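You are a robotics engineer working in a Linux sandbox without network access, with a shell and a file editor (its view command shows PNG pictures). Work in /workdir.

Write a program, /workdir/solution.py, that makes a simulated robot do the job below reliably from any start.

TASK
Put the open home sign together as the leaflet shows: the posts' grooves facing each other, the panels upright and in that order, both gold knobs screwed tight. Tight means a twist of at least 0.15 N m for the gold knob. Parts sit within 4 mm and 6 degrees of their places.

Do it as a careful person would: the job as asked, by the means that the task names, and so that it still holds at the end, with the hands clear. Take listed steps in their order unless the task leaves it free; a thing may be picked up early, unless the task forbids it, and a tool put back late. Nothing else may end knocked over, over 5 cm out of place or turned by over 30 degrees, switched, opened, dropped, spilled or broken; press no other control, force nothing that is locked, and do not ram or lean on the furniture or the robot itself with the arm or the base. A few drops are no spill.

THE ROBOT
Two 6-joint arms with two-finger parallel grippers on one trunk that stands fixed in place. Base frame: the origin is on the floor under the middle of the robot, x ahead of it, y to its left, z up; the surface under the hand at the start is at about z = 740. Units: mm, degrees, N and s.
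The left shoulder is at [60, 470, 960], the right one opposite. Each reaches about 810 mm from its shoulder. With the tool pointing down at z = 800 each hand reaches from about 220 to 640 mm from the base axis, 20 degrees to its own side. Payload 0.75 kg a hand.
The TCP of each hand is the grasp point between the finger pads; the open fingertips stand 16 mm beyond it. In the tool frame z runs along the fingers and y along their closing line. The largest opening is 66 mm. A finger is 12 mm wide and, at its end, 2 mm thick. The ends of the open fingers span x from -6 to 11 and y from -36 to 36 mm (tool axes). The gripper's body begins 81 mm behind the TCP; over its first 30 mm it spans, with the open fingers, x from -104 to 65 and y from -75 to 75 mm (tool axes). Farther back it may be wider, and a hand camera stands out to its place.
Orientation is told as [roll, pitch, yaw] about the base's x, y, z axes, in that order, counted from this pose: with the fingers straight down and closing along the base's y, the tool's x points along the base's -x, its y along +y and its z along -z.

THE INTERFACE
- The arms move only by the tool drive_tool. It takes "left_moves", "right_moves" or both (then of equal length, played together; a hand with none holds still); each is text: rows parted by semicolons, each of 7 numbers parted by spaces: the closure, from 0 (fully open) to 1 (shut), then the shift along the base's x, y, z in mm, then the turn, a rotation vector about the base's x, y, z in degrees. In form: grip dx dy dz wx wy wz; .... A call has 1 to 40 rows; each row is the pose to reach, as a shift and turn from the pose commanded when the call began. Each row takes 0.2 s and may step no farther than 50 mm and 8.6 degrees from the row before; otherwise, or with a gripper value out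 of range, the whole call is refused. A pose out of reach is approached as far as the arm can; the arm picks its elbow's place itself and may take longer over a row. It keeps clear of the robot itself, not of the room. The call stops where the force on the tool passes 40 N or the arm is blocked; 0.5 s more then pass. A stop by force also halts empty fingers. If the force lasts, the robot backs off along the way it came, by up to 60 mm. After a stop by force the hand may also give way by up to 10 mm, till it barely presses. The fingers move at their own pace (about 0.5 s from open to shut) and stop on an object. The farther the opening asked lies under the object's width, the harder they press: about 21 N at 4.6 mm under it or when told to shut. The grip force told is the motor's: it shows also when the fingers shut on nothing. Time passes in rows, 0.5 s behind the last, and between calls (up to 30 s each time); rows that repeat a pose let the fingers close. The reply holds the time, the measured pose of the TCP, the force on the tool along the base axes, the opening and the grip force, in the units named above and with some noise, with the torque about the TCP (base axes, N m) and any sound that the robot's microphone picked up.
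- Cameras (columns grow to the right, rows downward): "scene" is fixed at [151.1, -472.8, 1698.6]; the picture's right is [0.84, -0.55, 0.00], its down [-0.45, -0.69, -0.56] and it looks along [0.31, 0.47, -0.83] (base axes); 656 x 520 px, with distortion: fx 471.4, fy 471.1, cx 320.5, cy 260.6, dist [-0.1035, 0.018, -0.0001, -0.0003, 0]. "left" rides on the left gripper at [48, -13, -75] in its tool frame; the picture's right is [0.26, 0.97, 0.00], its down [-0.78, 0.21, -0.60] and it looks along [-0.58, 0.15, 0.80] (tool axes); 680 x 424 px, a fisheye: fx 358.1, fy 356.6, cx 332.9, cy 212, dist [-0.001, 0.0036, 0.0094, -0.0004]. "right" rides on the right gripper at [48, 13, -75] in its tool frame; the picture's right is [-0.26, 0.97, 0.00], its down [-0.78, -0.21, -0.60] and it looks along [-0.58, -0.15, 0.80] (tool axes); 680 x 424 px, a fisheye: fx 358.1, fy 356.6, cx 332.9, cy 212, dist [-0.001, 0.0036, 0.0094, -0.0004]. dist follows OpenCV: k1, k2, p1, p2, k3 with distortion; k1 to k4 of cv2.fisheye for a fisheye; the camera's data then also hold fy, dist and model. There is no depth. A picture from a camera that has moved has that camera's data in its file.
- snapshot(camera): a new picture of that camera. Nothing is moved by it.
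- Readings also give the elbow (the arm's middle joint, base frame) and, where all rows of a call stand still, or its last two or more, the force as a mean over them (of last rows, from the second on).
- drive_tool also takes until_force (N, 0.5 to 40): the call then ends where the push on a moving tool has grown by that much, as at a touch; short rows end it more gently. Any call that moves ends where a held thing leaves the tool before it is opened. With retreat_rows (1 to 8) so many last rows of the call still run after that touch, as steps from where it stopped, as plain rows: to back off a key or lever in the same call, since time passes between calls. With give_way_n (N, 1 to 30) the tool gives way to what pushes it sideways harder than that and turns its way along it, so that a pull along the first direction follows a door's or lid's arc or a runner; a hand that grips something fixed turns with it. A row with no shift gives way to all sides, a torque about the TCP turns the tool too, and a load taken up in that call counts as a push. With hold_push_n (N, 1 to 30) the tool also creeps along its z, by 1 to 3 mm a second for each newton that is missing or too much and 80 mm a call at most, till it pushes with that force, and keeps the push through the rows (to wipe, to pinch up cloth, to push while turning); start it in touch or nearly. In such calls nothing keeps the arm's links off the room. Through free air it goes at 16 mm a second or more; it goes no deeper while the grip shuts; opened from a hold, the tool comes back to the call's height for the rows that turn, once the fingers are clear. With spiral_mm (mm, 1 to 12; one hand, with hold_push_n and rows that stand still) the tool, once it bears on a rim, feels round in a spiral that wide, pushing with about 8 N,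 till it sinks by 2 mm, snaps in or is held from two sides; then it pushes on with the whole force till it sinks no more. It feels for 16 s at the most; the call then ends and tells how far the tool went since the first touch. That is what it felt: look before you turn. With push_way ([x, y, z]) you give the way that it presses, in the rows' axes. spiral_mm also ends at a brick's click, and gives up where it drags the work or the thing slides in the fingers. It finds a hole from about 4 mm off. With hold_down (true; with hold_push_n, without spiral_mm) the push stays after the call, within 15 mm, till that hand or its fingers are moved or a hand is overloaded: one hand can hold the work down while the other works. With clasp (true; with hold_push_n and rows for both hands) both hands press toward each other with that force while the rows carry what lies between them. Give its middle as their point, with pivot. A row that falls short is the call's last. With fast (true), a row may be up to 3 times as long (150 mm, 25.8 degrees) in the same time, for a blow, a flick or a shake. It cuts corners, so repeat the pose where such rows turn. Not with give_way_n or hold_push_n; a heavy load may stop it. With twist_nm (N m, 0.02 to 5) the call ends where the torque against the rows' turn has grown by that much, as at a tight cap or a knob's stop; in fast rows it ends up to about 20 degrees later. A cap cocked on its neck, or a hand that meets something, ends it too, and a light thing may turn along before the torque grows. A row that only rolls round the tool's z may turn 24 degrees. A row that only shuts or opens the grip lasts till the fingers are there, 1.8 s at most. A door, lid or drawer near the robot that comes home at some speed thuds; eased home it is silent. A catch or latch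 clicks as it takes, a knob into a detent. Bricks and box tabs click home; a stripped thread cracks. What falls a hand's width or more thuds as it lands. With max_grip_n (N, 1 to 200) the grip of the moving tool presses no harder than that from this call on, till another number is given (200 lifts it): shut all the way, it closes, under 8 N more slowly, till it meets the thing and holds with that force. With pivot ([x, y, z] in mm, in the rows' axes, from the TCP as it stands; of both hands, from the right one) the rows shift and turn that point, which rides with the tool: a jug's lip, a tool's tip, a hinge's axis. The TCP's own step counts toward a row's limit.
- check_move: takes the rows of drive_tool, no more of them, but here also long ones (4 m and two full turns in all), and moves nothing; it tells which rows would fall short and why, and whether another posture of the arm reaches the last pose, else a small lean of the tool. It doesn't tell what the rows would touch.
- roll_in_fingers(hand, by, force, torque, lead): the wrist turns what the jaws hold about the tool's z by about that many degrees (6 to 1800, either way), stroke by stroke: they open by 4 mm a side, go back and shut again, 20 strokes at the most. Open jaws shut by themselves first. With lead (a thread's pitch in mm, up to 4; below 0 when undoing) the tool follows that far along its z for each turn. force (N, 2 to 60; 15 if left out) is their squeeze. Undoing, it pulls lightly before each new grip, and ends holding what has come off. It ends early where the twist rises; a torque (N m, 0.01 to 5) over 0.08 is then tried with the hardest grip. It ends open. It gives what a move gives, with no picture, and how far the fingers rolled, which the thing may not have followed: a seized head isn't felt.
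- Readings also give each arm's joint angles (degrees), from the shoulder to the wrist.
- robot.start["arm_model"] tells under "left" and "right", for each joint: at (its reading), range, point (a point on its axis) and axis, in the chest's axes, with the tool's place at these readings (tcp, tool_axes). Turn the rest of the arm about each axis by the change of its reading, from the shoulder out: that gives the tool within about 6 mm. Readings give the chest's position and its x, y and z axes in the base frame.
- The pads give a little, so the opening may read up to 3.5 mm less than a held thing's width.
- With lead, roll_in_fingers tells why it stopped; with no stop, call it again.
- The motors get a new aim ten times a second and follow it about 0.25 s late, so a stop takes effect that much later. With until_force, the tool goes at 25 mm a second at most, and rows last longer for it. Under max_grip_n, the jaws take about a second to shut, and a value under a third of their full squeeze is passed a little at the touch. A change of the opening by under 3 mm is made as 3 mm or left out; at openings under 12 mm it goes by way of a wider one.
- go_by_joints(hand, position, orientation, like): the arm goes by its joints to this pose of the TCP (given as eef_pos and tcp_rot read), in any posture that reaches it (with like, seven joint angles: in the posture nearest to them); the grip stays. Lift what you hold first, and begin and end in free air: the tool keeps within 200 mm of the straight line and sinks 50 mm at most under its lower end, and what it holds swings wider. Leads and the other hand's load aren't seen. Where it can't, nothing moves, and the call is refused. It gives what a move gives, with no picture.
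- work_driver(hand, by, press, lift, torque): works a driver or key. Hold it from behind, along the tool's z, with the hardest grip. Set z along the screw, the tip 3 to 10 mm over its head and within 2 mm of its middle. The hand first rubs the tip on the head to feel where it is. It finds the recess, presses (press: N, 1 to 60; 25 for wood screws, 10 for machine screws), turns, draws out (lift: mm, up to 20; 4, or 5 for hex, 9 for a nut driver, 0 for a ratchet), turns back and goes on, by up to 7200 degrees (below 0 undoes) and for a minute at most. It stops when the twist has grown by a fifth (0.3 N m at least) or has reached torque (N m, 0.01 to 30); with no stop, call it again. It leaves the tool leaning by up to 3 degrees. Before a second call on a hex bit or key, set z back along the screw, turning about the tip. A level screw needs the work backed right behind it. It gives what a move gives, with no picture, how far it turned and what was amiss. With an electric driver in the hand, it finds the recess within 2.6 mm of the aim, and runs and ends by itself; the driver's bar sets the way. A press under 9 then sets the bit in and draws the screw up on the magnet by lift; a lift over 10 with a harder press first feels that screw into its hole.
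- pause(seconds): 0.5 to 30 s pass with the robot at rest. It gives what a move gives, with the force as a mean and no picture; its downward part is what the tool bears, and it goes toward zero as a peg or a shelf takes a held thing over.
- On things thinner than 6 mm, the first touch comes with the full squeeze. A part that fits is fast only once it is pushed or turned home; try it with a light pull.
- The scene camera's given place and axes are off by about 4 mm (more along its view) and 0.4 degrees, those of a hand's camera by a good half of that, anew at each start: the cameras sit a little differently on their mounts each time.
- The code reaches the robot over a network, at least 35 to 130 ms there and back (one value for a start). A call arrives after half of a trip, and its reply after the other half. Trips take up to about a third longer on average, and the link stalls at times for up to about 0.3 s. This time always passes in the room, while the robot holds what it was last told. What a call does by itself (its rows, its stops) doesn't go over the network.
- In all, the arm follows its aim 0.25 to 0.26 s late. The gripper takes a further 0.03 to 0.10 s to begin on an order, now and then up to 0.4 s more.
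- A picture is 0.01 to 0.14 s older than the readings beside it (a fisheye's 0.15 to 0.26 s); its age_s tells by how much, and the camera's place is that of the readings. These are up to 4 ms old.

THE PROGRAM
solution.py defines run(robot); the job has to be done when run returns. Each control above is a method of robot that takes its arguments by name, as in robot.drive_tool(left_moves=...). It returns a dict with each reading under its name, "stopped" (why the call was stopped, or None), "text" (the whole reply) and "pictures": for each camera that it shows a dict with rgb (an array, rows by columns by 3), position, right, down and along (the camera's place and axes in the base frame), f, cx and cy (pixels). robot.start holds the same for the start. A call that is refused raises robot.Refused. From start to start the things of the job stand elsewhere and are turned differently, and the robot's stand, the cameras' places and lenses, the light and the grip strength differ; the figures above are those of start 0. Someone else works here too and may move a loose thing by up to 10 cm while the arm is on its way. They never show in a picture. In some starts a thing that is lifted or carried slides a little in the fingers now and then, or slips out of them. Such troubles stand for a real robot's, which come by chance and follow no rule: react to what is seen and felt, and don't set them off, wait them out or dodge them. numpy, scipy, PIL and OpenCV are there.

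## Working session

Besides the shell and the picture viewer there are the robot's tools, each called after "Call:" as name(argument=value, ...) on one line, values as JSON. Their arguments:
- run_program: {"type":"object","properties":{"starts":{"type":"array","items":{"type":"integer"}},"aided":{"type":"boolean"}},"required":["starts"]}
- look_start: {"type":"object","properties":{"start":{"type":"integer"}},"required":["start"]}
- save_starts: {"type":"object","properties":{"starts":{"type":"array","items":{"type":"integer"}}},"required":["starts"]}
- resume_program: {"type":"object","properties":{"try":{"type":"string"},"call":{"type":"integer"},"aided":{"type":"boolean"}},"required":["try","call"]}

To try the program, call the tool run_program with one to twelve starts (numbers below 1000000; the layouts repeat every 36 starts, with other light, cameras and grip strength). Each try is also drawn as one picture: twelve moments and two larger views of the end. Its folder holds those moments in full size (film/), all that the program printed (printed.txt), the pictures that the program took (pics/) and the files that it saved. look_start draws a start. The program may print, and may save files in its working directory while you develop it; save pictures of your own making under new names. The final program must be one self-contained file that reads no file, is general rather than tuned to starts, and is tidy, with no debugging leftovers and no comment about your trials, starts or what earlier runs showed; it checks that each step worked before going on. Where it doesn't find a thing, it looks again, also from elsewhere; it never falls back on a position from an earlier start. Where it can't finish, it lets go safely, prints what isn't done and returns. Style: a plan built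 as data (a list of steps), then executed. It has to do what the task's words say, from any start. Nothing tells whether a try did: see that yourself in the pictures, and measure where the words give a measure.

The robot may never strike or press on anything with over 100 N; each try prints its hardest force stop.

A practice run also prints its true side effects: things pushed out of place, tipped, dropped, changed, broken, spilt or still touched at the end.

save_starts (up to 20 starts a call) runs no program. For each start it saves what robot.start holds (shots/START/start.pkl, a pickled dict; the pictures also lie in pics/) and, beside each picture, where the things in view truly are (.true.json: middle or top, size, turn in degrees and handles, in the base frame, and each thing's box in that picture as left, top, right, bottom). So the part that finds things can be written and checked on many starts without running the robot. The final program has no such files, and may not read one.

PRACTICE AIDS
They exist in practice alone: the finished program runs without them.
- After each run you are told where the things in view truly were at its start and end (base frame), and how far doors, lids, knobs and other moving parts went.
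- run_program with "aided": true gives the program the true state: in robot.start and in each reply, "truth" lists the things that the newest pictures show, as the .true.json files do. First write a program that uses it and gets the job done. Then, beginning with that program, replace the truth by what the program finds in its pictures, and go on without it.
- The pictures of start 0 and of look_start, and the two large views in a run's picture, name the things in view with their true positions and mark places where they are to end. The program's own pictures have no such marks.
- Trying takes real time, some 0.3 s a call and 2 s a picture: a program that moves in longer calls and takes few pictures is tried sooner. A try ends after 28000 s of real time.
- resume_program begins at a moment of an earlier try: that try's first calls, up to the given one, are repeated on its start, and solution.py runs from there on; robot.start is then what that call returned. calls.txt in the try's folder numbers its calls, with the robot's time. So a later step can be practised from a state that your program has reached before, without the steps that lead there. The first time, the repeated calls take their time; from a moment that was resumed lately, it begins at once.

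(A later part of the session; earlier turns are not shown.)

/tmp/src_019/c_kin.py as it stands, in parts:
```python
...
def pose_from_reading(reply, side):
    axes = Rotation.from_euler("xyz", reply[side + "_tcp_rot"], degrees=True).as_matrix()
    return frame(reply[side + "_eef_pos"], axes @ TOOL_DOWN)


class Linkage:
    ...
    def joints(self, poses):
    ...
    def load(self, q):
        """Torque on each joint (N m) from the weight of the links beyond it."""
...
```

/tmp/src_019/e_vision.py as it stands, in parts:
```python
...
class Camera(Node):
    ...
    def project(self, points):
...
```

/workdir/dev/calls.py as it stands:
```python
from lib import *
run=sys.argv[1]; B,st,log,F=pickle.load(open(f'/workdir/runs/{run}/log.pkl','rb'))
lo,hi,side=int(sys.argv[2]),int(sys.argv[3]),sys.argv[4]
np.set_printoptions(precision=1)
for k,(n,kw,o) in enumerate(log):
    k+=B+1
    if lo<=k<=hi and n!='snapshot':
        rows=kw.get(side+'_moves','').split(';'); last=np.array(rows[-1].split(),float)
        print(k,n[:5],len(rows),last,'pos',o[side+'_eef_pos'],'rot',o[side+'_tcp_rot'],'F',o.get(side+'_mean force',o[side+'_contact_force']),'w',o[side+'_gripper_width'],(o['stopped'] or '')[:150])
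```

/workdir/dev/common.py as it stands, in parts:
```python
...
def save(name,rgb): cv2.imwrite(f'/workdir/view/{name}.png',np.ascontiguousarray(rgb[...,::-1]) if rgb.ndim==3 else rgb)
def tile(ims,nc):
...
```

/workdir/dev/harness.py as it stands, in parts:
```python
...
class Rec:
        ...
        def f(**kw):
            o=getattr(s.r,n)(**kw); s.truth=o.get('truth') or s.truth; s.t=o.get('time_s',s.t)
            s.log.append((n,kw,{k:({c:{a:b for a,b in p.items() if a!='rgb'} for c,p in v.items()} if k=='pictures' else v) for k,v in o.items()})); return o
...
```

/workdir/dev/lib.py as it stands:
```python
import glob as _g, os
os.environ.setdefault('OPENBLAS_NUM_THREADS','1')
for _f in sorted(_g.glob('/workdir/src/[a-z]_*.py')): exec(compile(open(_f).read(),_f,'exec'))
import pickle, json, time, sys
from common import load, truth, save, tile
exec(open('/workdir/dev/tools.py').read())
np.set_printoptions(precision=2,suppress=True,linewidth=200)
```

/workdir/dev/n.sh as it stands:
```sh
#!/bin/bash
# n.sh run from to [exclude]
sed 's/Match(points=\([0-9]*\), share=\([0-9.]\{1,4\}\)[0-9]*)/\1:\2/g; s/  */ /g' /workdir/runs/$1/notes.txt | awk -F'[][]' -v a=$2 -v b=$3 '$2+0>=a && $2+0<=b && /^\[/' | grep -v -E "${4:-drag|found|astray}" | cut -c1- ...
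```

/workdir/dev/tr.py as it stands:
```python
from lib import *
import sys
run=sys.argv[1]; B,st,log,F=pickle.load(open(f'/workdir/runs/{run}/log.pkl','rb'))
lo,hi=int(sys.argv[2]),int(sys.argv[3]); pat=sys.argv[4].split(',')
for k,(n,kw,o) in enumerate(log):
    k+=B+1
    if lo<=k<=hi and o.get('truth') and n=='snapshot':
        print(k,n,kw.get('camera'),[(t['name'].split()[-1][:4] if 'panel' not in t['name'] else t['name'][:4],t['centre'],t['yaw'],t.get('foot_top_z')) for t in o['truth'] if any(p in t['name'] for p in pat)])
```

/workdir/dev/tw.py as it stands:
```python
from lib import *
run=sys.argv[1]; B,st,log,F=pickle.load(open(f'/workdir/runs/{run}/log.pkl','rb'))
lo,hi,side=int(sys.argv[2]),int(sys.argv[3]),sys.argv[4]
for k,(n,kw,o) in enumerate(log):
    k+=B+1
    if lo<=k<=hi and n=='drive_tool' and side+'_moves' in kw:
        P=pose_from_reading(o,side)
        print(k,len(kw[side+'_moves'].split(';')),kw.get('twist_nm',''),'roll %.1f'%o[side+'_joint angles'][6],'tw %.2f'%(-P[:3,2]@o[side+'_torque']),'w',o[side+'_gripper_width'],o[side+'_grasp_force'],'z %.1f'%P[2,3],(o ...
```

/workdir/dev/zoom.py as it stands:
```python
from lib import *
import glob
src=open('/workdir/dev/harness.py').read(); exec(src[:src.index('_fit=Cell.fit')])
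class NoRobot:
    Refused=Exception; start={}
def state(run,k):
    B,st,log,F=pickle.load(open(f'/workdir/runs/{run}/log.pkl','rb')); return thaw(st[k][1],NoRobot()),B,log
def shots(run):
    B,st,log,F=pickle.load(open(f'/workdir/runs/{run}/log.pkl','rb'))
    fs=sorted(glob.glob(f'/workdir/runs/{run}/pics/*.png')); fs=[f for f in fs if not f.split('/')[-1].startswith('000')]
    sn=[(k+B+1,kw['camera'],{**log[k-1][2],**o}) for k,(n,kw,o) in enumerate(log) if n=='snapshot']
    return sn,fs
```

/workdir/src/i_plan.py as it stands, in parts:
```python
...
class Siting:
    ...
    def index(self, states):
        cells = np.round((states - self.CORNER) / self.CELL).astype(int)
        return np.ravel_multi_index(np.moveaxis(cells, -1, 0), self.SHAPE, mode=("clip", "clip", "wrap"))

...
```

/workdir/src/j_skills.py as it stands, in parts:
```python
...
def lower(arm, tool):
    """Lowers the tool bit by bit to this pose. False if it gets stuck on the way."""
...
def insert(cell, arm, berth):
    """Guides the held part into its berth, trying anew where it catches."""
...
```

```bash
cd /workdir; for s in 0 1 2 3 4 5 6 7 8 9 10 11; do echo "== $s"; grep -h -E "TROUBLE|MOVED|CAUGHT" runs/020_start$s/notes.txt | cut -c1-220 | head -12; done; tail -22 runs/020_start5/notes.txt | cut -c1-150
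```

```text
== 0
[162] MOVED first knob
[612] TROUBLE the right arm stopped: stopped in row 13 (right hand): the held thing left the tool; the commanded pose is now the measured one
[634] TROUBLE the second knob has come off its stud
[656] TROUBLE the right arm stopped: stopped in row 11 (right hand): the held thing left the tool; the commanded pose is now the measured one
[702] TROUBLE the right arm stopped: stopped in row 10 (right hand): the held thing left the tool; the commanded pose is now the measured one
== 1
== 2
[17] TROUBLE the camera of the left arm doesn't find the table's things
[66] TROUBLE there is no way to get the foot within reach
[70] TROUBLE there is no way to get the foot within reach
[74] TROUBLE there is no way to get the foot within reach
[78] TROUBLE there is no way to get the foot within reach
== 3
[37] TROUBLE no grasp brings the second knob to its place
== 4
[144] CAUGHT second post
== 5
== 6
[133] CAUGHT second post
[352] TROUBLE the left arm stopped: stopped in row 5 (left hand): the held thing left the tool; the commanded pose is now the measured one
[417] TROUBLE the right arm stopped: stopped in row 8 (right hand): the held thing left the tool; the commanded pose is now the measured one
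[545] TROUBLE the left arm stopped: stopped in row 11 (left hand): the held thing left the tool; the commanded pose is now the measured one
[568] TROUBLE the left arm stopped: stopped in row 8 (left hand): the held thing left the tool; the commanded pose is now the measured one
[586] TROUBLE the left arm stopped: stopped in row 11 (left hand): the held thing left the tool; the commanded pose is now the measured one
== 7
[52] TROUBLE the foot is not to be seen
[231] CAUGHT second post
[245] CAUGHT second post
[257] CAUGHT second post
[268] CAUGHT second post
[279] CAUGHT second post
[292] CAUGHT second post
[293] TROUBLE the second post doesn't go into its place
[358] CAUGHT second post
[373] CAUGHT second post
[452] CAUGHT white panel
[898] TROUBLE the first knob doesn't sit in its place
== 8
[25] TROUBLE the camera of the right arm doesn't find the table's things
[129] MOVED second knob
[347] CAUGHT white panel
[627] TROUBLE the right arm stopped: stopped in row 8 (right hand): the held thing left the tool; the commanded pose is now the measured one
[652] TROUBLE the right arm stopped: stopped in row 4 (right hand): the held thing left the tool; the commanded pose is now the measured one
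[672] TROUBLE the right arm stopped: stopped in row 8 (right hand): the held thing left the tool; the commanded pose is now the measured one
[692] TROUBLE the right arm stopped: stopped in row 5 (right hand): the held thing left the tool; the commanded pose is now the measured one
== 9
[127] TROUBLE the left arm stopped: stopped in row 1 (left hand): the force on the tool passed its limit at 40 N (the readings are from after the stop); the commanded pose is now the measured one
[148] TROUBLE the left arm stopped: stopped in row 4 (left hand): the force on the tool passed its limit at 40 N (the readings are from after the stop); the commanded pose is now the measured one
[169] TROUBLE the left arm stopped: stopped in row 4 (left hand): the force on the tool passed its limit at 40 N (the readings are from after the stop); the commanded pose is now the measured one
[186] TROUBLE the left arm stopped: stopped in row 1 (left hand): the force on the tool passed its limit at 40 N (the readings are from after the stop); the commanded pose is now the measured one
== 10
[25] TROUBLE the camera of the right arm doesn't find the table's things
[80] TROUBLE there is no way to get the foot within reach
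[84] TROUBLE there is no way to get the foot within reach
[88] TROUBLE there is no way to get the foot within reach
[92] TROUBLE there is no way to get the foot within reach
== 11
[268] left err -0.6,-0.3,0.9 zspan 32.2/33 True
[268] view white panel True 0.57
[271] left err -0.5,-0.1,0.9 zspan 32.1/33 True
[271] view white panel True 0.48
                  ~~~~~~~~^^^^^^^^^^^^^^^^^^^^^^^^^^
  File "solution.py", line 2406, in fit
    r=_fit(self,picture,things)
  File "solution.py", line 1115, in fit
    posterior, matches = match(belief, picture, things, self.bodies, self.random)
                         ~~~~~^^^^^^^^^^^^^^^^^^^^^^^^^^^^^^^^^^^^^^^^^^^^^^^^^^^
  File "solution.py", line 737, in match
    guess = outline.search(picture, root, random)
  File "solution.py", line 677, in search
    ways, extent, basis = np.linalg.svd((motion[border] @ root).reshape(-1, root.shape[1]), full_matrices=False)
                          ~~~~~~~~~~~~~^^^^^^^^^^^^^^^^^^^^^^^^^^^^^^^^^^^^^^^^^^^^^^^^^^^^^^^^^^^^^^^^^^^^^^^^^
    u, s, vh = gufunc(a, signature=signature)
               ~~~~~~^^^^^^^^^^^^^^^^^^^^^^^^
    raise LinAlgError("SVD did not converge")
numpy.linalg.LinAlgError: SVD did not converge
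```

```bash
cd /workdir; dev/n.sh 020_start0 560 702 "drag|found| err " | head -60; python dev/tw.py 020_start0 590 615 right;  python dev/tr.py 020_start0 570 640 knob,rail | cut -c1-260 | tail -12
```

```text
[565] stroke 24.00 [ 0.6 0.1 -0.1]
[573] stroke 23.50 [-0.7 -0.1 -0. ]
[580] stroke 24.00 [-0.4 -0.1 0.6]
[588] stroke 22.30 [-0.9 -0.3 -0.2]
[595] stroke 24.00 [0.3 0.1 0.9]
[602] stroke 22.30 [ 0. -0.7 1.6]
[610] stroke 24.00 [-0.1 -0.3 0.4]
[612] TROUBLE the right arm stopped: stopped in row 13 (right hand): the held thing left the tool; the commanded pose is now the measured one
[618] astray scene [first knob] seen 6
[623] astray right [blue panel] seen 6
[626] astray right [blue panel] seen 9
[634] stroke 34.80 [-1.7 1.6 -1.1]
[634] TROUBLE the second knob has come off its stud
[642] astray scene [first knob] seen 6
[647] astray right [blue panel] seen 6
[655] stroke 24.00 [-0.4 1. -0. ]
[656] TROUBLE the right arm stopped: stopped in row 11 (right hand): the held thing left the tool; the commanded pose is now the measured one
[663] astray scene [first knob] seen 6
[668] astray right [blue panel] seen 6
[676] stroke 24.00 [-0.7 -0.1 -0. ]
[690] twists [ 0. 0.2 0.3 0.2 0.3 0.4 0.3 0.3 0.2 -0.1 -0.1 -0.1 0.3]
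[701] stroke 24.00 [-0.3 1. 1.8]
[702] TROUBLE the right arm stopped: stopped in row 10 (right hand): the held thing left the tool; the commanded pose is now the measured one
590 19 0.24 roll 137.3 tw 0.07 w 22.3 20.8 z 929.3 
591 2  roll 137.3 tw -0.01 w 22.3 20.4 z 929.3 
592 3  roll 137.3 tw -0.00 w 42.2 0.0 z 929.4 
593 10  roll -10.9 tw -0.03 w 42.2 0.0 z 929.6 
594 7  roll -159.9 tw 0.05 w 42.2 0.1 z 929.7 
595 3  roll -160.0 tw 0.02 w 24.0 21.1 z 929.8 
596 20 0.24 roll -11.3 tw 0.04 w 24.0 20.8 z 929.9 
597 19 0.24 roll 137.9 tw -0.00 w 24.0 21.3 z 929.8 
598 2  roll 137.9 tw 0.01 w 24.0 20.9 z 929.8 
599 3  roll 137.9 tw 0.01 w 42.0 0.0 z 929.9 
600 10  roll -10.7 tw -0.00 w 42.0 0.0 z 930.2 
601 7  roll -159.8 tw 0.04 w 42.0 0.0 z 930.4 
602 3  roll -160.0 tw -0.00 w 22.3 21.3 z 930.5 
603 20 0.24 roll -11.1 tw 0.03 w 22.3 21.0 z 930.4 
604 19 0.24 roll 137.8 tw 0.04 w 22.3 20.9 z 930.5 
605 2  roll 137.8 tw 0.02 w 22.3 21.0 z 930.5 
606 3  roll 137.8 tw 0.03 w 42.2 0.0 z 930.6 
607 10  roll -10.8 tw 0.03 w 42.2 0.1 z 930.8 
608 7  roll -159.6 tw -0.00 w 42.2 0.1 z 930.9 
609 6  roll -159.8 tw 0.01 w 42.2 0.0 z 929.3 
610 3  roll -159.8 tw 0.02 w 24.0 20.9 z 929.3 
611 20 0.24 roll -12.2 tw 0.19 w 22.3 20.8 z 930.1 
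612 19 0.24 roll 88.6 tw 0.03 w 0.0 15.7 z 930.4 stopped in row 13 (right hand): the held thing left the tool
614 2  roll 88.8 tw 0.04 w 0.0 15.8 z 930.9 
615 12  roll 88.7 tw -0.01 w 0.0 16.1 z 983.3 
618 snapshot scene [('rail', [365.0, -14.0, 907.0], 67.0, [901.0, 913.0]), ('knob', [319.0, -224.0, 754.0], -86.0, [740.0, 769.0]), ('knob', [326.0, -106.0, 927.0], 123.0, [913.0, 942.0])]
623 snapshot right [('rail', [365.0, -14.0, 907.0], 67.0, [901.0, 913.0]), ('knob', [319.0, -224.0, 754.0], -86.0, [740.0, 769.0]), ('knob', [326.0, -106.0, 927.0], 123.0, [913.0, 942.0])]
626 snapshot right [('rail', [365.0, -14.0, 907.0], 67.0, [901.0, 913.0]), ('knob', [319.0, -224.0, 754.0], -86.0, [740.0, 769.0]), ('knob', [326.0, -106.0, 927.0], 123.0, [913.0, 942.0])]
```

View /workdir/runs/020_start0/film.png

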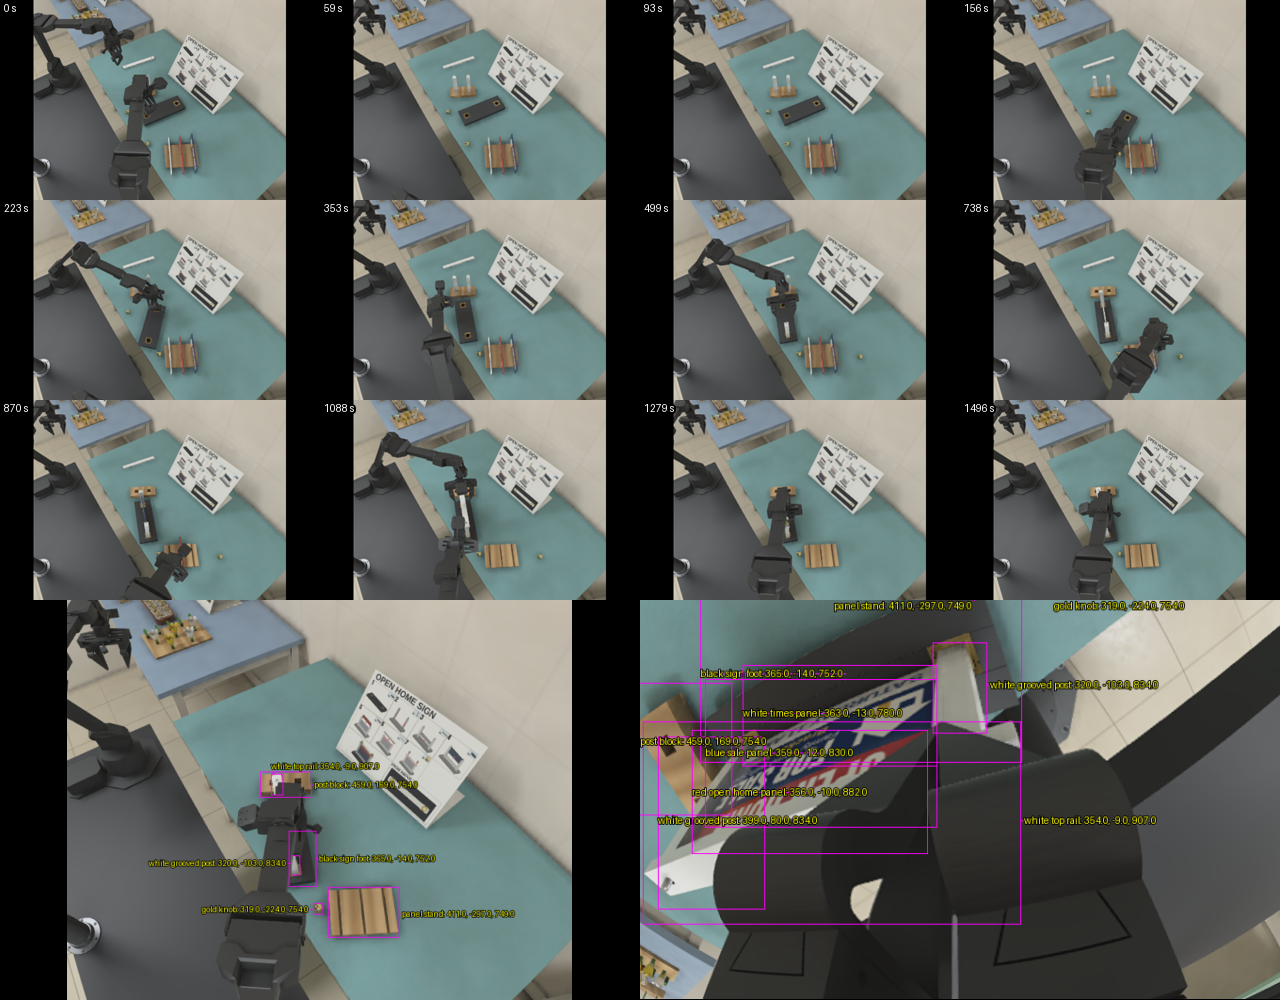

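```bash
cd /workdir; for s in 3 7 11 1; do echo == $s; grep -E "twists|placed .*knob|TROUBLE|move .*knob" runs/020_start$s/notes.txt | cut -c1-160; grep -c stroke runs/020_start$s/notes.txt;  python dev/tr.py 020_start$s 600 1000 knob | cut -c1-200 | tail -2; done; dev/n.sh 020_start3 540 722 "drag|found| err |view|astray" | grep -E "stroke|twists|sunk|aimed"
```

```text
== 3
[37] TROUBLE no grasp brings the second knob to its place
[41] move second knob 2.00 right arm False tilt 0.00 [ 0.   0.  16.5] [ 370. -420.  740.]
[185] move first knob 2.00 left arm False tilt 0.00 [ 0.   0.  16.5] [430. 360. 740.]
[521] move first knob 0.00 left arm True tilt 0.00 [ 0.   0.  16.5] [372.7  95.1 912.9]
[603] twists [0.  0.8 1.8 2.7 2.8 3.3 4.3]
[610] placed first knob 2.95 [-0.2  0.7  2.9 -0.5  0.3 -0.1]
[613] placed first knob 2.37 [-0.3  0.3  2.4 -0.2  0.   0. ]
[613] move second knob 0.00 right arm True tilt 0.00 [ 0.   0.  16.5] [ 364.9 -105.   912.9]
[710] twists [ 0.  -0.4  0.9  1.4  1.7  3.3  3.5]
[717] placed second knob 1.82 [ 0.1  0.1 -1.8 -0.3  0.   0. ]
12
717 snapshot left [('knob', [364.0, -106.0, 927.0], 3.0, [913.0, 942.0]), ('knob', [373.0, 94.0, 929.0], -73.0, [915.0, 944.0])]
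722 snapshot scene [('knob', [364.0, -106.0, 927.0], 3.0, [913.0, 942.0]), ('knob', [373.0, 94.0, 929.0], -73.0, [915.0, 944.0])]
== 7
[52] TROUBLE the foot is not to be seen
[98] move second knob 2.97 right arm False tilt 30.00 [-3.3 -1.2 15.6] [ 610. -420.  740.]
[137] move first knob 2.51 left arm False tilt 15.00 [-0.9  1.6 16.3] [520. 210. 740.]
[293] TROUBLE the second post doesn't go into its place
[673] move second knob 0.00 right arm True tilt 0.00 [ 0.   0.  16.5] [ 292.3 -177.2  913. ]
[772] twists [ 0.  -0.2  0.2  1.4  3.   3.1  4.7]
[779] placed second knob 2.89 [-0.1 -0.  -2.9  0.1 -0.1 -0.1]
[782] placed second knob 0.66 [-0.7  0.3  0.1  0.  -0.3 -0.3]
[782] move first knob 0.29 left arm True tilt 0.00 [ 0.   0.  16.5] [351.2  14.  912.9]
[882] twists [0.  0.8 2.3 3.1 3.5]
[889] placed first knob 2.79 [ 2.5  2.8  2.5 -0.9  0.6 -0.4]
[892] placed first knob 4.56 [ 2.2 -0.   4.6 -0.2  0.5  0.1]
[895] placed first knob 3.45 [ 2.7  0.6  3.5 -0.8  0.8  0. ]
[898] placed first knob 4.90 [ 1.8 -0.   4.9  0.1  0.4  0.2]
[898] TROUBLE the first knob doesn't sit in its place
[934] twists [0.  0.7 2.4 3.8 4. ]
[941] placed first knob 2.37 [-0.1  0.5  2.4  0.1 -0.  -0. ]
15
941 snapshot right [('knob', [354.0, 13.0, 929.0], 165.0, [915.0, 944.0]), ('knob', [295.0, -178.0, 927.0], -124.0, [913.0, 942.0])]
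945 snapshot scene [('knob', [354.0, 13.0, 929.0], 165.0, [915.0, 944.0]), ('knob', [295.0, -178.0, 927.0], -124.0, [913.0, 942.0])]
== 11
[84] move first knob 5.24 left arm False tilt 0.00 [ 0.   0.  16.5] [310.  90. 740.]
[109] move first knob 2.28 right arm False tilt 15.00 [-0.9 -1.6 16.3] [ 370. -420.  740.]
[459] move first knob 0.00 right arm True tilt 0.00 [ 0.   0.  16.5] [ 346.1 -104.   913. ]
[572] twists [0.  0.6 0.6 1.4 2.3 2.1 2.9 2.6 1.4]
[579] placed first knob 0.85 [ 0.2  0.1  0.9  0.4 -0.  -0.1]
[579] move second knob 0.41 left arm True tilt 0.00 [ 0.   0.  16.5] [436.6  77.2 912.8]
[682] twists [0.  0.1 1.9 2.8 2.5 3.5 4.3]
[690] placed second knob 0.59 [-0.6  0.4  0.6  0.5  0.2  0.1]
14
690 snapshot right [('knob', [347.0, -99.0, 927.0], -29.0, [913.0, 942.0]), ('knob', [438.0, 79.0, 927.0], 121.0, [913.0, 942.0])]
695 snapshot scene [('knob', [347.0, -99.0, 927.0], -29.0, [913.0, 942.0]), ('knob', [438.0, 79.0, 927.0], 121.0, [913.0, 942.0])]
== 1
[421] move second knob 0.77 left arm True tilt 0.00 [ 0.   0.  16.5] [285.9  -3.9 912.9]
[529] twists [0.  0.3 0.8 1.3 2.8 2.9 3.1 3.  3.6]
[537] placed second knob 0.82 [ 0.2  0.2  0.8 -0.2  0.2 -0.1]
[537] move first knob 0.04 left arm True tilt 0.00 [ 0.   0.  16.5] [450.4 109.2 912.9]
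7
[549] aimed [[-0.6 -0. 0.4]]
[553] sunk [[ 0.6 -1.5 1.7]]
[562] stroke 23.80 [-0. 0.1 0.9]
[570] stroke 22.70 [ 0.6 -0.5 1. ]
[578] stroke 23.90 [-0.2 -0. 0.4]
[586] stroke 22.40 [-0.3 -0.8 0.4]
[595] stroke 22.30 [1. 0.4 0.4]
[603] twists [0. 0.8 1.8 2.7 2.8 3.3 4.3]
[643] aimed [[0.1 0.6 0.4]]
[647] sunk [[0.8 0.7 1.2]]
[656] stroke 22.40 [0.3 0.8 0.2]
[663] stroke 23.70 [ 0.5 -0.1 -0.1]
[670] stroke 23.50 [-0.5 0.5 0.1]
[678] stroke 22.70 [0.2 0.5 1.4]
[686] stroke 23.90 [-0.3 -0.4 -0.5]
[694] stroke 22.40 [ 0.1 0.2 -0.2]
[702] stroke 23.80 [ 0.3 -0.2 0.1]
[710] twists [ 0. -0.4 0.9 1.4 1.7 3.3 3.5]
```

```bash
cd /workdir; python dev/tw.py 020_start3 550 606 left | awk '{print}' | cut -c1-110 | grep -v -E "^[0-9]+ (2|3|7|10)  roll.* w 4"; python dev/tr.py 020_start3 545 613 knob,rail,post | cut -c1-420 | sed "s/, \[746.0, 921.0\]//g"; python - <<'E'
import pickle
B,st,log,F=pickle.load(open('/workdir/runs/020_start3/log.pkl','rb'))
for k in range(590,604): 
    print(k+1,[l for l in log[k][2]['text'].split('\n') if 'sound' in l.lower() or 'hear' in l.lower()])
print(log[609][2]['truth'][-3:])
E
```

```text
550 6  roll 153.5 tw -0.03 w 22.3 26.2 z 937.6 
551 6  roll 153.5 tw -0.07 w 22.3 26.2 z 935.1 
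554 5  roll 153.6 tw -0.01 w 22.3 25.5 z 935.1 
555 20 0.24 roll 4.4 tw 0.09 w 22.3 25.7 z 934.3 
556 18 0.24 roll -137.1 tw 0.08 w 22.3 26.0 z 933.7 
557 2  roll -137.1 tw 0.01 w 22.3 25.9 z 934.5 
562 3  roll 159.9 tw 0.03 w 23.8 26.4 z 929.6 
563 20 0.24 roll 11.5 tw 0.05 w 23.8 25.5 z 930.4 
564 19 0.24 roll -137.1 tw 0.03 w 23.8 26.4 z 930.2 
565 2  roll -137.1 tw 0.00 w 23.8 25.8 z 930.7 
569 6  roll 160.0 tw 0.01 w 41.9 0.0 z 929.7 
570 3  roll 160.0 tw 0.02 w 22.7 25.7 z 929.7 
571 20 0.24 roll 11.6 tw 0.07 w 22.4 25.9 z 929.6 
572 19 0.24 roll -137.2 tw 0.05 w 22.3 25.8 z 929.6 
573 2  roll -137.2 tw 0.03 w 22.3 25.7 z 929.5 
577 6  roll 160.1 tw 0.01 w 42.3 0.1 z 928.0 
578 3  roll 159.8 tw -0.03 w 23.9 26.2 z 929.1 
579 20 0.24 roll 11.8 tw 0.07 w 23.9 25.8 z 929.2 
580 19 0.24 roll -137.3 tw 0.10 w 23.9 25.6 z 928.8 
581 2  roll -137.2 tw 0.00 w 23.9 26.0 z 928.8 
585 6  roll 160.0 tw 0.00 w 41.9 0.0 z 929.0 
586 3  roll 160.0 tw 0.01 w 22.4 26.3 z 929.1 
587 20 0.24 roll 11.6 tw -0.00 w 22.3 26.0 z 929.8 
588 19 0.24 roll -137.5 tw 0.02 w 22.3 25.9 z 928.5 
589 2  roll -137.6 tw 0.07 w 22.3 26.0 z 928.5 
593 6  roll 160.2 tw -0.00 w 42.1 0.1 z 929.2 
594 6  roll 160.2 tw 0.02 w 42.1 0.0 z 927.7 
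595 3  roll 160.0 tw -0.02 w 22.3 25.8 z 929.1 
596 20 0.24 roll 136.6 tw -0.00 w 22.5 26.3 z 929.0 stopped in row 5 (left hand): the torque grew by the amoun
597 2  roll 136.8 tw -0.00 w 22.5 25.7 z 929.8 
598 1  roll 136.4 tw 0.08 w 22.5 25.8 z 930.0 
599 1  roll 136.2 tw 0.18 w 22.5 25.7 z 930.1 
600 1  roll 135.3 tw 0.27 w 22.5 25.8 z 930.3 
601 1  roll 134.8 tw 0.28 w 22.5 25.9 z 930.8 
602 1  roll 133.8 tw 0.33 w 22.5 25.9 z 930.9 
603 1  roll 133.3 tw 0.43 w 22.7 26.0 z 931.1 
604 2  roll 133.8 tw 0.11 w 22.5 26.7 z 931.5 
606 9  roll 133.4 tw -0.01 w 49.6 0.1 z 976.5 
546 snapshot right [('post', [373.0, 94.0, 833.0], -92.0), ('post', [364.0, -106.0, 833.0], 87.0), ('rail', [368.0, -6.0, 907.0], 87.0, [901.0, 913.0]), ('knob', [369.0, -421.0, 754.0], -180.0, [740.0, 769.0]), ('knob', [373.0, 93.0, 950.0], -57.0, [935.0, 965.0]), ('bloc', [511.0, 222.0, 754.0], -123.0, [740.0, 768.0])]
553 snapshot right [('post', [374.0, 93.0, 833.0], -92.0), ('post', [364.0, -107.0, 834.0], 87.0), ('rail', [368.0, -7.0, 907.0], 87.0, [901.0, 913.0]), ('knob', [369.0, -421.0, 754.0], -180.0, [740.0, 769.0]), ('knob', [374.0, 93.0, 933.0], -56.0, [919.0, 948.0]), ('bloc', [511.0, 222.0, 754.0], -123.0, [740.0, 768.0])]
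610 snapshot right [('post', [373.0, 94.0, 833.0], -93.0), ('post', [364.0, -107.0, 834.0], 88.0), ('rail', [368.0, -7.0, 907.0], 87.0, [901.0, 913.0]), ('knob', [369.0, -421.0, 754.0], -180.0, [740.0, 769.0]), ('knob', [373.0, 94.0, 929.0], -72.0, [915.0, 944.0]), ('bloc', [511.0, 222.0, 754.0], -123.0, [740.0, 768.0])]
613 snapshot left [('post', [373.0, 94.0, 833.0], -93.0), ('post', [364.0, -107.0, 834.0], 88.0), ('rail', [368.0, -7.0, 907.0], 87.0, [901.0, 913.0]), ('knob', [369.0, -421.0, 754.0], -180.0, [740.0, 769.0]), ('knob', [373.0, 94.0, 929.0], -72.0, [915.0, 944.0]), ('bloc', [511.0, 222.0, 754.0], -123.0, [740.0, 768.0])]
591 []
592 []
593 []
594 []
595 []
596 []
597 []
598 []
599 []
600 []
601 []
602 []
603 []
604 []
[{'name': 'post block', 'centre': [511.0, 222.0, 754.0], 'size': [70.0, 160.0, 28.0], 'yaw': -123.0, 'tilt': 0, 'foot_top_z': [740.0, 768.0]}, {'name': 'panel stand', 'centre': [547.0, -360.0, 749.0], 'size': [120.0, 170.0, 19.0], 'yaw': -81.0, 'tilt': 0, 'foot_top_z': [740.0, 759.0]}, {'name': 'sign leaflet', 'centre': [852.0, 15.0, 873.0], 'size': [420.0, 193.0, 265.0], 'yaw': -105.0, 'tilt': 0, 'foot_top_z': [740.0, 1005.0]}]
```

```bash
cd /workdir; dev/n.sh 020_start6 110 160 "drag|found" ; echo; dev/n.sh 020_start6 330 440 "drag|found| err |view"; python dev/tr.py 020_start6 335 440 knob,rail,red | cut -c1-300 | awk 'NR%3==0'; python dev/calls.py 020_start6 345 353 left;  python dev/calls.py 020_start6 410 418 right
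```

```text
[114] gripped second post 19.20 0.48
[117] left err 1.2,1.4,1.1 zspan 175.3/175 True
[121] right err 0.8,0.9,1.4 zspan 175.2/176 True
[121] view second post True 0.56
[124] right err 0.9,0.9,1.4 zspan 175.2/175 True
[124] view second post True 0.33
[131] aimed [[-0.2 0.4 0.4]]
[133] stuck -10.55 [ 1.6 -1.7 6. -0.4 -0.5 -0. ]
[133] CAUGHT second post
[137] right err 0.8,0.6,1.1 zspan 175.2/175 True
[137] view second post True 0.99
[140] right err 0.2,1.0,1.2 zspan 175.2/176 True
[140] view second post True 0.30
[143] aimed [[ 0.2 0.4 -1.7]]
[149] right err 1.0,0.6,0.8 zspan 175.2/175 True
[149] sunk [[-0. -0.5 0.2]]
[157] placed second post 1.25 [-0.1 -0.5 1.3 0.2 0.2 0.1]
[157] cpu 6 t 350
[157] STEP 5 slide in the white panel
[157] move white panel 0.88 right arm True tilt 20.00 [-14.3 0. 31.3] [404.9 23. 764. ]

[332] jolted block 59:0.67 58:0.86 [-0.2 -1.4 -0. -0. -0. -0.2]
[348] gripped rail 25.10 1.83
[352] TROUBLE the left arm stopped: stopped in row 5 (left hand): the held thing left the tool; the commanded pose is now the measured one
[357] astray scene [second post] seen 7
[357] move rail 0.36 left arm True tilt 10.00 [ 6.1 0. 14. ] [405.3 22.9 901. ]
[370] gripped rail 25.10 0.71
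[381] astray right [blue panel] seen 6
[384] astray right [blue panel] seen 8
[390] aimed [[ 0.2 -0.4 -0.5] [ 0.5 -0.5 -1.1]]
[396] sunk [[-0.2 0. -1.2] [-0.3 0.1 -1. ]]
[404] astray right [blue panel] seen 7
[404] placed rail 0.55 [ 0.2 0.5 0.5 -0.3 0.1 0.1]
[404] cpu 11 t 847
[404] STEP 9 screw the first knob tight
[404] move first knob 0.07 right arm True tilt 0.00 [ 0. 0. 16.5] [378. -73.1 913. ]
[413] gripped first knob 24.00 0.71
[417] TROUBLE the right arm stopped: stopped in row 8 (right hand): the held thing left the tool; the commanded pose is now the measured one
[423] move first knob 0.89 left arm True tilt 0.00 [ 0. 0. 16.5] [433.2 119. 913. ]
[432] gripped first knob 24.00 0.66
[435] jolted second knob 25:0.08 8:1.0 [ 7.4 2.8 0. 0. -0. 0. ]
[440] astray right [second knob] seen 8
[440] astray right [second knob] seen 0
362 snapshot left [('red ', [403.0, 24.0, 882.0], -106.0, [864.0, 900.0]), ('rail', [467.0, 474.0, 746.0], -98.0, [740.0, 752.0]), ('knob', [360.0, 184.0, 754.0], 45.0, [740.0, 769.0]), ('knob', [284.0, 23.0, 754.0], -11.0, [740.0, 769.0])]
381 snapshot right [('red ', [403.0, 24.0, 882.0], -106.0, [864.0, 900.0]), ('rail', [403.0, 23.0, 934.0], 74.0, [927.0, 940.0]), ('knob', [360.0, 184.0, 754.0], 45.0, [740.0, 769.0]), ('knob', [284.0, 23.0, 754.0], -11.0, [740.0, 769.0])]
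396 snapshot right [('red ', [403.0, 23.0, 882.0], -106.0, [864.0, 900.0]), ('rail', [403.0, 23.0, 909.0], 74.0, [903.0, 916.0]), ('knob', [360.0, 184.0, 754.0], 45.0, [740.0, 769.0]), ('knob', [284.0, 23.0, 754.0], -11.0, [740.0, 769.0])]
416 snapshot right [('red ', [403.0, 23.0, 882.0], -106.0, [864.0, 900.0]), ('rail', [403.0, 22.0, 907.0], 74.0, [901.0, 913.0]), ('knob', [360.0, 184.0, 754.0], 45.0, [740.0, 769.0]), ('knob', [284.0, 23.0, 776.0], -11.0, [762.0, 791.0])]
435 snapshot left [('rail', [403.0, 22.0, 907.0], 74.0, [901.0, 913.0]), ('knob', [360.0, 184.0, 779.0], 45.0, [764.0, 793.0]), ('knob', [-163.0, 421.0, 12.0], 6.0, [-8.0, 31.0])]
345 drive 6 [ 0.2 -0.8  0.2 -0.7 -0.   0.2  0.1] pos [477.2, 470.1, 756.8] rot [-0.7, 9.2, -93.8] F [4.5, -1.1, 6.0] w 51.0 
346 drive 6 [ 0.2 -0.6  0.2 -0.7  0.   0.1  0. ] pos [477.2, 470.1, 756.7] rot [-0.6, 9.2, -93.8] F [9.2, -1.3, 7.6] w 51.3 
347 drive 6 [ 0.2 -0.6  0.2 -0.7  0.   0.2  0. ] pos [477.1, 470.0, 756.9] rot [-0.7, 9.3, -93.8] F [8.6, -0.8, 8.4] w 51.0 
348 drive 3 [1. 0. 0. 0. 0. 0. 0.] pos [473.2, 470.0, 756.5] rot [-1.3, 9.2, -93.9] F [1.99, -0.77, 10.57] w 25.1 
349 drive 10 [ 1.  -2.7 -0.6 26.2 -0.1  0.2 -0.1] pos [466.9, 470.1, 771.9] rot [-2.7, 9.0, -93.9] F [6.4, -1.2, -1.3] w 25.1 
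350 pause 1 [] pos [466.9, 470.1, 771.9] rot [-2.6, 9.0, -93.9] F [6.7, -1.19, -1.93] w 25.1 
352 drive 35 [   1.   -74.9 -346.   272.8   -5.7    1.   149.2] pos [468.7, 451.7, 825.0] rot [-2.2, 8.6, -84.4] F [0.5, -0.6, 1.3] w 0.0 stopped in row 5 (left hand): the held thing left the tool; the commanded pose is now the measured one
353 drive 2 [1. 0. 0. 0. 0. 0. 0.] pos [468.6, 451.7, 825.0] rot [-2.2, 8.6, -84.4] F [0.33, 0.21, 1.06] w 0.0 
410 drive 9 [  0.2   0.6   1.9 -44.6  -0.   -0.1  -0.4] pos [285.6, 19.6, 783.3] rot [2.4, -3.1, 121.2] F [5.5, 9.9, -1.9] w 50.0 
411 drive 8 [  0.2   0.2   0.5 -21.8  -0.   -0.   -0.2] pos [284.1, 20.5, 761.5] rot [2.5, -3.4, 120.8] F [1.9, 5.0, -2.0] w 50.0 
412 drive 6 [ 0.2  0.2 -0.1 -2.9 -0.  -0.1  0. ] pos [285.3, 20.2, 760.1] rot [2.3, -3.1, 120.9] F [-2.1, -4.2, -0.5] w 50.0 
413 drive 3 [1. 0. 0. 0. 0. 0. 0.] pos [285.2, 20.3, 760.2] rot [2.3, -3.1, 120.9] F [-2.27, -4.47, 0.03] w 24.0 
414 drive 10 [ 1.  -0.3  0.  26.1  0.1 -0.   0.1] pos [284.8, 20.1, 781.8] rot [2.5, -3.1, 121.0] F [5.2, 11.2, -3.1] w 24.0 
415 pause 1 [] pos [284.8, 20.1, 781.8] rot [2.5, -3.1, 121.0] F [5.12, 10.46, -3.45] w 24.0 
417 drive 30 [   1.    88.4 -100.6  168.2    5.    -4.4   81.5] pos [292.5, 13.7, 907.4] rot [2.5, -3.6, 127.5] F [3.4, 5.0, 1.7] w 0.0 stopped in row 8 (right hand): the held thing left the tool; the commanded pose is now the measured one
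418 drive 1 [] pos [292.5, 13.7, 907.3] rot [2.5, -3.6, 127.5] F [2.7, 4.0, 2.6] w 0.0 
```

```bash
cd /workdir; dev/n.sh 020_start7 165 400 "drag|found|astray" | cut -c1-120 | head -90; python dev/tr.py 020_start7 215 292 post,foot | cut -c1-330 | awk 'NR%3==0'
```

```text
[172] gripped first post 19.10 0.26
[175] right err -1.2,-1.0,-0.3 zspan 175.2/175 True
[180] left err 0.7,-1.0,0.0 zspan 175.2/175 True
[180] view first post True 0.76
[183] left err 0.7,-1.1,0.1 zspan 175.1/175 True
[183] view first post True 0.55
[186] left err 0.1,-0.3,0.0 zspan 175.1/175 True
[186] view first post True 0.36
[189] aimed [[0.1 0.4 0.4]]
[195] left err -0.7,-0.4,-0.1 zspan 175.0/175 True
[195] sunk [[-0.1 0.1 -0.7]]
[203] placed first post 1.38 [ 0.2 -0.4 0.9 0.7 -0.1 0.8]
[203] cpu 4 t 457
[203] STEP 4 stand the second post in the foot
[203] move second post 0.02 left arm True tilt 0.00 [ -5. 0. 129.] [351.1 14.5 746. ]
[214] gripped second post 19.10 0.45
[217] left err -0.1,0.1,0.7 zspan 175.2/176 True
[221] right err -0.5,0.9,-0.1 zspan 175.2/175 True
[221] view second post True 0.71
[224] right err -0.9,-0.1,1.4 zspan 175.2/175 True
[224] view second post True 0.27
[229] aimed [[ 0.8 0.1 -0.6]]
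[231] stuck -10.04 [-0.1 -1.3 5.4 -0.3 -0.1 -0.2]
[231] CAUGHT second post
[235] right err -0.3,-0.1,-0.0 zspan 175.3/175 True
[235] view second post True 1.04
[238] right err -0.5,-0.5,0.6 zspan 175.1/175 True
[238] view second post True 0.32
[243] aimed [[ 0.3 -0.2 1.8]]
[245] stuck -11.26 [ 0.5 -1.1 4.4 -0.4 -0.3 -0.1]
[245] CAUGHT second post
[249] right err -0.7,-0.8,1.6 zspan 175.1/175 True
[249] view second post True 0.74
[252] right err -1.1,-0.2,1.4 zspan 175.2/175 True
[252] view second post True 0.32
[255] aimed [[ 0.4 -0.5 0.6]]
[257] stuck -10.66 [ 0.1 -1.4 5. -0.5 -0.3 -0. ]
[257] CAUGHT second post
[261] right err -1.1,-0.7,1.4 zspan 175.1/175 True
[261] view second post True 0.73
[264] right err -0.4,-0.2,0.2 zspan 175.2/175 True
[264] view second post True 0.31
[266] aimed [[-0.2 0.2 -0.6]]
[268] stuck -10.07 [ 0.3 -1. 4.7 -0.5 -0.2 0. ]
[268] CAUGHT second post
[272] right err -0.6,-0.2,0.9 zspan 175.1/175 True
[272] view second post True 0.99
[275] right err -0.3,-0.6,1.0 zspan 175.1/175 True
[275] view second post True 0.28
[277] aimed [[-1. 0.2 0. ]]
[279] stuck -10.36 [ 1.1 -1.5 5.2 -0.6 -0.3 0. ]
[279] CAUGHT second post
[283] right err -1.1,-0.3,1.0 zspan 175.1/175 True
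[283] view second post True 0.61
[286] right err -0.6,-0.7,1.2 zspan 175.2/175 True
[286] view second post True 0.30
[290] aimed [[-0.1 -0.4 0.4]]
[292] stuck -10.52 [ 0.4 -1.2 4.8 -0.4 -0.2 -0.1]
[292] CAUGHT second post
[293] TROUBLE the second post doesn't go into its place
[298] left err -1.3,-0.9,1.2 zspan 175.1/175 True
[302] right err -1.2,-0.0,1.4 zspan 175.2/175 True
[302] view second post True 0.69
[305] right err -0.7,-0.4,0.6 zspan 175.2/175 True
[305] view second post True 0.31
[311] aimed [[-0.1 0.4 -0.4]]
[317] right err -0.8,-1.4,1.5 zspan 175.3/175 True
[317] sunk [[ 1. -2.3 -0.1]]
[325] placed second post 1.38 [ 0.4 0.5 1.4 -0. 0.3 0.6]
[329] move second post 0.01 left arm True tilt 0.00 [ -5. 0. 129.] [350.7 14.7 745.8]
[339] gripped second post 18.70 0.63
[342] left err -0.7,0.3,1.0 zspan 175.3/175 True
[346] right err -0.3,-0.8,0.8 zspan 175.1/175 True
[346] view second post True 0.65
[349] right err -0.6,-0.0,0.9 zspan 175.1/176 True
[349] view second post True 0.30
[356] aimed [[-0.4 0.2 0.5]]
[358] stuck -10.59 [ 0.5 -1.3 4.4 -0.3 -0.2 0. ]
[358] CAUGHT second post
[363] right err 0.1,-0.8,0.1 zspan 175.2/175 True
[363] view second post True 0.97
[366] right err 0.1,-0.9,0.6 zspan 175.1/175 True
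[366] view second post True 0.31
[371] aimed [[ 0.2 -0.4 0.2]]
[373] stuck -10.45 [ 0.6 -1.5 5. -0.7 -0.3 -0.1]
[373] CAUGHT second post
[377] right err -0.7,-0.2,0.9 zspan 175.0/175 True
[377] view second post True 0.76
[380] right err -0.4,-0.1,1.2 zspan 175.1/175 True
[380] view second post True 0.31
224 snapshot right [('foot', [325.0, -81.0, 752.0], -107.0, [740.0, 764.0]), ('post', [295.0, -176.0, 833.0], 73.0, [746.0, 921.0]), ('post', [355.0, 14.0, 867.0], -107.0, [780.0, 955.0]), ('bloc', [362.0, 138.0, 754.0], -73.0, [740.0, 768.0])]
249 snapshot right [('foot', [325.0, -81.0, 752.0], -107.0, [740.0, 764.0]), ('post', [295.0, -176.0, 833.0], 73.0, [746.0, 921.0]), ('post', [355.0, 14.0, 865.0], -107.0, [778.0, 953.0]), ('bloc', [362.0, 138.0, 754.0], -73.0, [740.0, 768.0])]
264 snapshot right [('foot', [325.0, -81.0, 752.0], -107.0, [740.0, 764.0]), ('post', [295.0, -176.0, 833.0], 73.0, [746.0, 921.0]), ('post', [356.0, 13.0, 864.0], -107.0, [776.0, 951.0]), ('bloc', [362.0, 138.0, 754.0], -73.0, [740.0, 768.0])]
283 snapshot right [('foot', [325.0, -81.0, 752.0], -107.0, [740.0, 764.0]), ('post', [295.0, -176.0, 833.0], 73.0, [746.0, 921.0]), ('post', [356.0, 14.0, 863.0], -107.0, [776.0, 951.0]), ('bloc', [362.0, 138.0, 754.0], -73.0, [740.0, 768.0])]
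```

```bash
cd /workdir; cat > dev/crop.py <<'E'
# crop.py RUN zoom half x,y,z calls...   raw picture | overlay, around a point
from zoom import *
run=sys.argv[1]; z=int(sys.argv[2]); h=int(sys.argv[3]); P=np.array(sys.argv[4].split(','),float)
sn,fs=shots(run); ims=[]
cell,B,log=state(run,'end')
for n in map(int,sys.argv[5:]):
    k=[s[0] for s in sn].index(n); cam=sn[k][1]; im=cv2.imread(fs[k])[...,::-1]
    c=cell.scene if cam=='scene' else cell.arms[cam].camera
    if cam!='scene': cell.arms[cam].q=cell.arms[cam].link.joints(pose_from_reading(sn[k][2],cam))
    u,v=c.project(P).astype(int); u=np.clip(u,h,im.shape[1]-h); v=np.clip(v,h,im.shape[0]-h)
    raw=(255*(im[v-h:v+h,u-h:u+h]/255.)**.7).astype(np.uint8)
    ov=cv2.imread(glob.glob(f'/workdir/runs/{run}/o{n:03d}_*.jpg')[0])[...,::-1][2*(v-h):2*(v+h),2*(u-h):2*(u+h)]
    a=cv2.resize(raw,None,fx=z,fy=z,interpolation=cv2.INTER_CUBIC); cv2.putText(a,str(n),(3,16),0,.6,(255,255,0),2)
    ims.append(np.vstack([a,cv2.resize(ov,None,fx=z/2,fy=z/2,interpolation=cv2.INTER_CUBIC)]))
save('s',tile(ims,max(1,1500//(2*h*z))))
E
python dev/crop.py 020_start7 4 45 354,14,770 221 224 235 238
```

```text
(no output)
```

View /workdir/view/s.png

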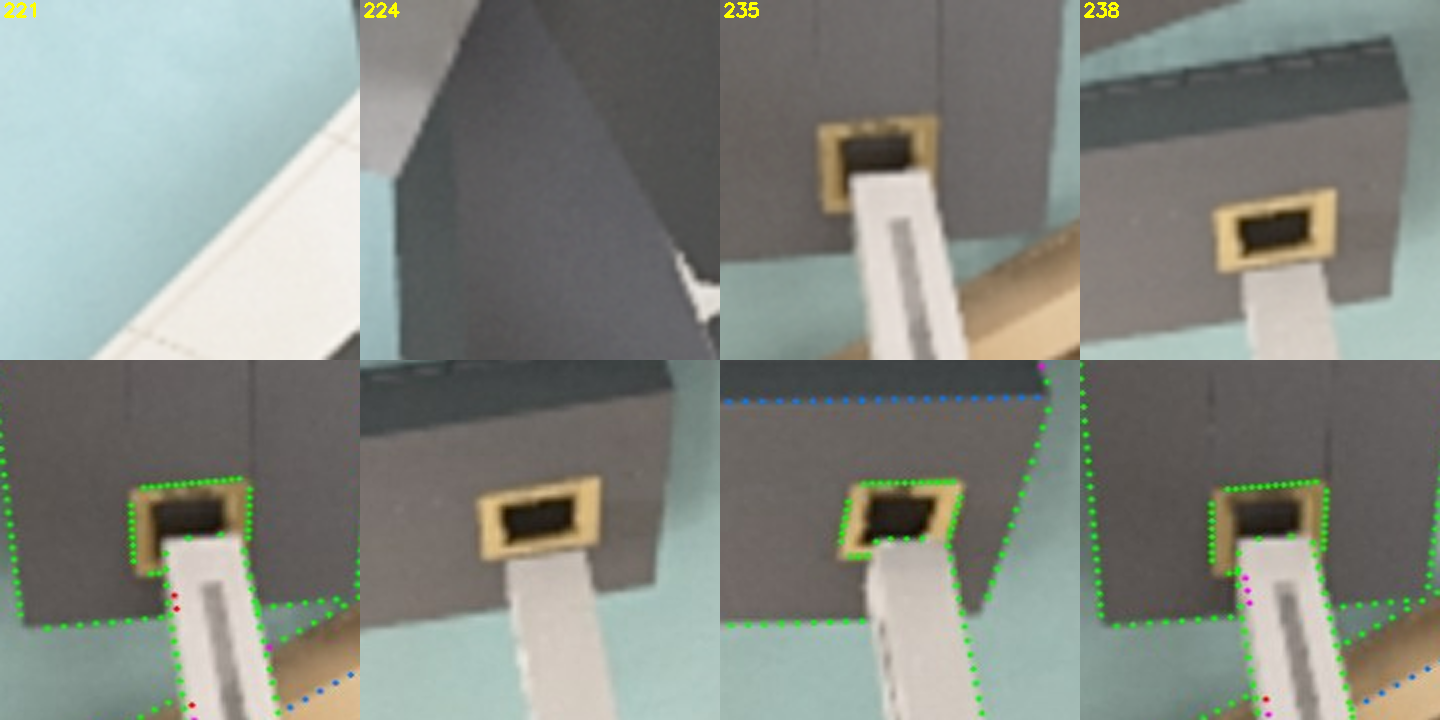

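```bash
cd /workdir; ls runs/020_start7/pics | head -12; ls runs/020_start7/pics | wc -l; python - <<'E'
import sys; sys.path.insert(0,'/workdir/dev')
from zoom import *
sn,fs=shots('020_start7'); print(len(sn),len(fs),[(s[0],s[1]) for s in sn[:8]],[f.split('/')[-1] for f in fs[:8]], [f.split('/')[-1] for f in fs[-8:]])
E
```

```text
000_left.json
000_left.png
000_right.json
000_right.png
000_scene.json
000_scene.png
006_scene.json
006_scene.png
010_left.json
010_left.png
015_left.json
015_left.png
284
139 139 [(4, 'scene'), (7, 'left'), (11, 'left'), (14, 'left'), (17, 'left'), (20, 'left'), (25, 'right'), (28, 'right')] ['006_scene.png', '010_left.png', '015_left.png', '019_left.png', '023_left.png', '027_left.png', '034_right.png', '038_right.png'] ['955_left.png', '958_right.png', '961_left.png', '969_scene.png', '972_left.png', '975_left.png', '978_left.png', '981_left.png']
```

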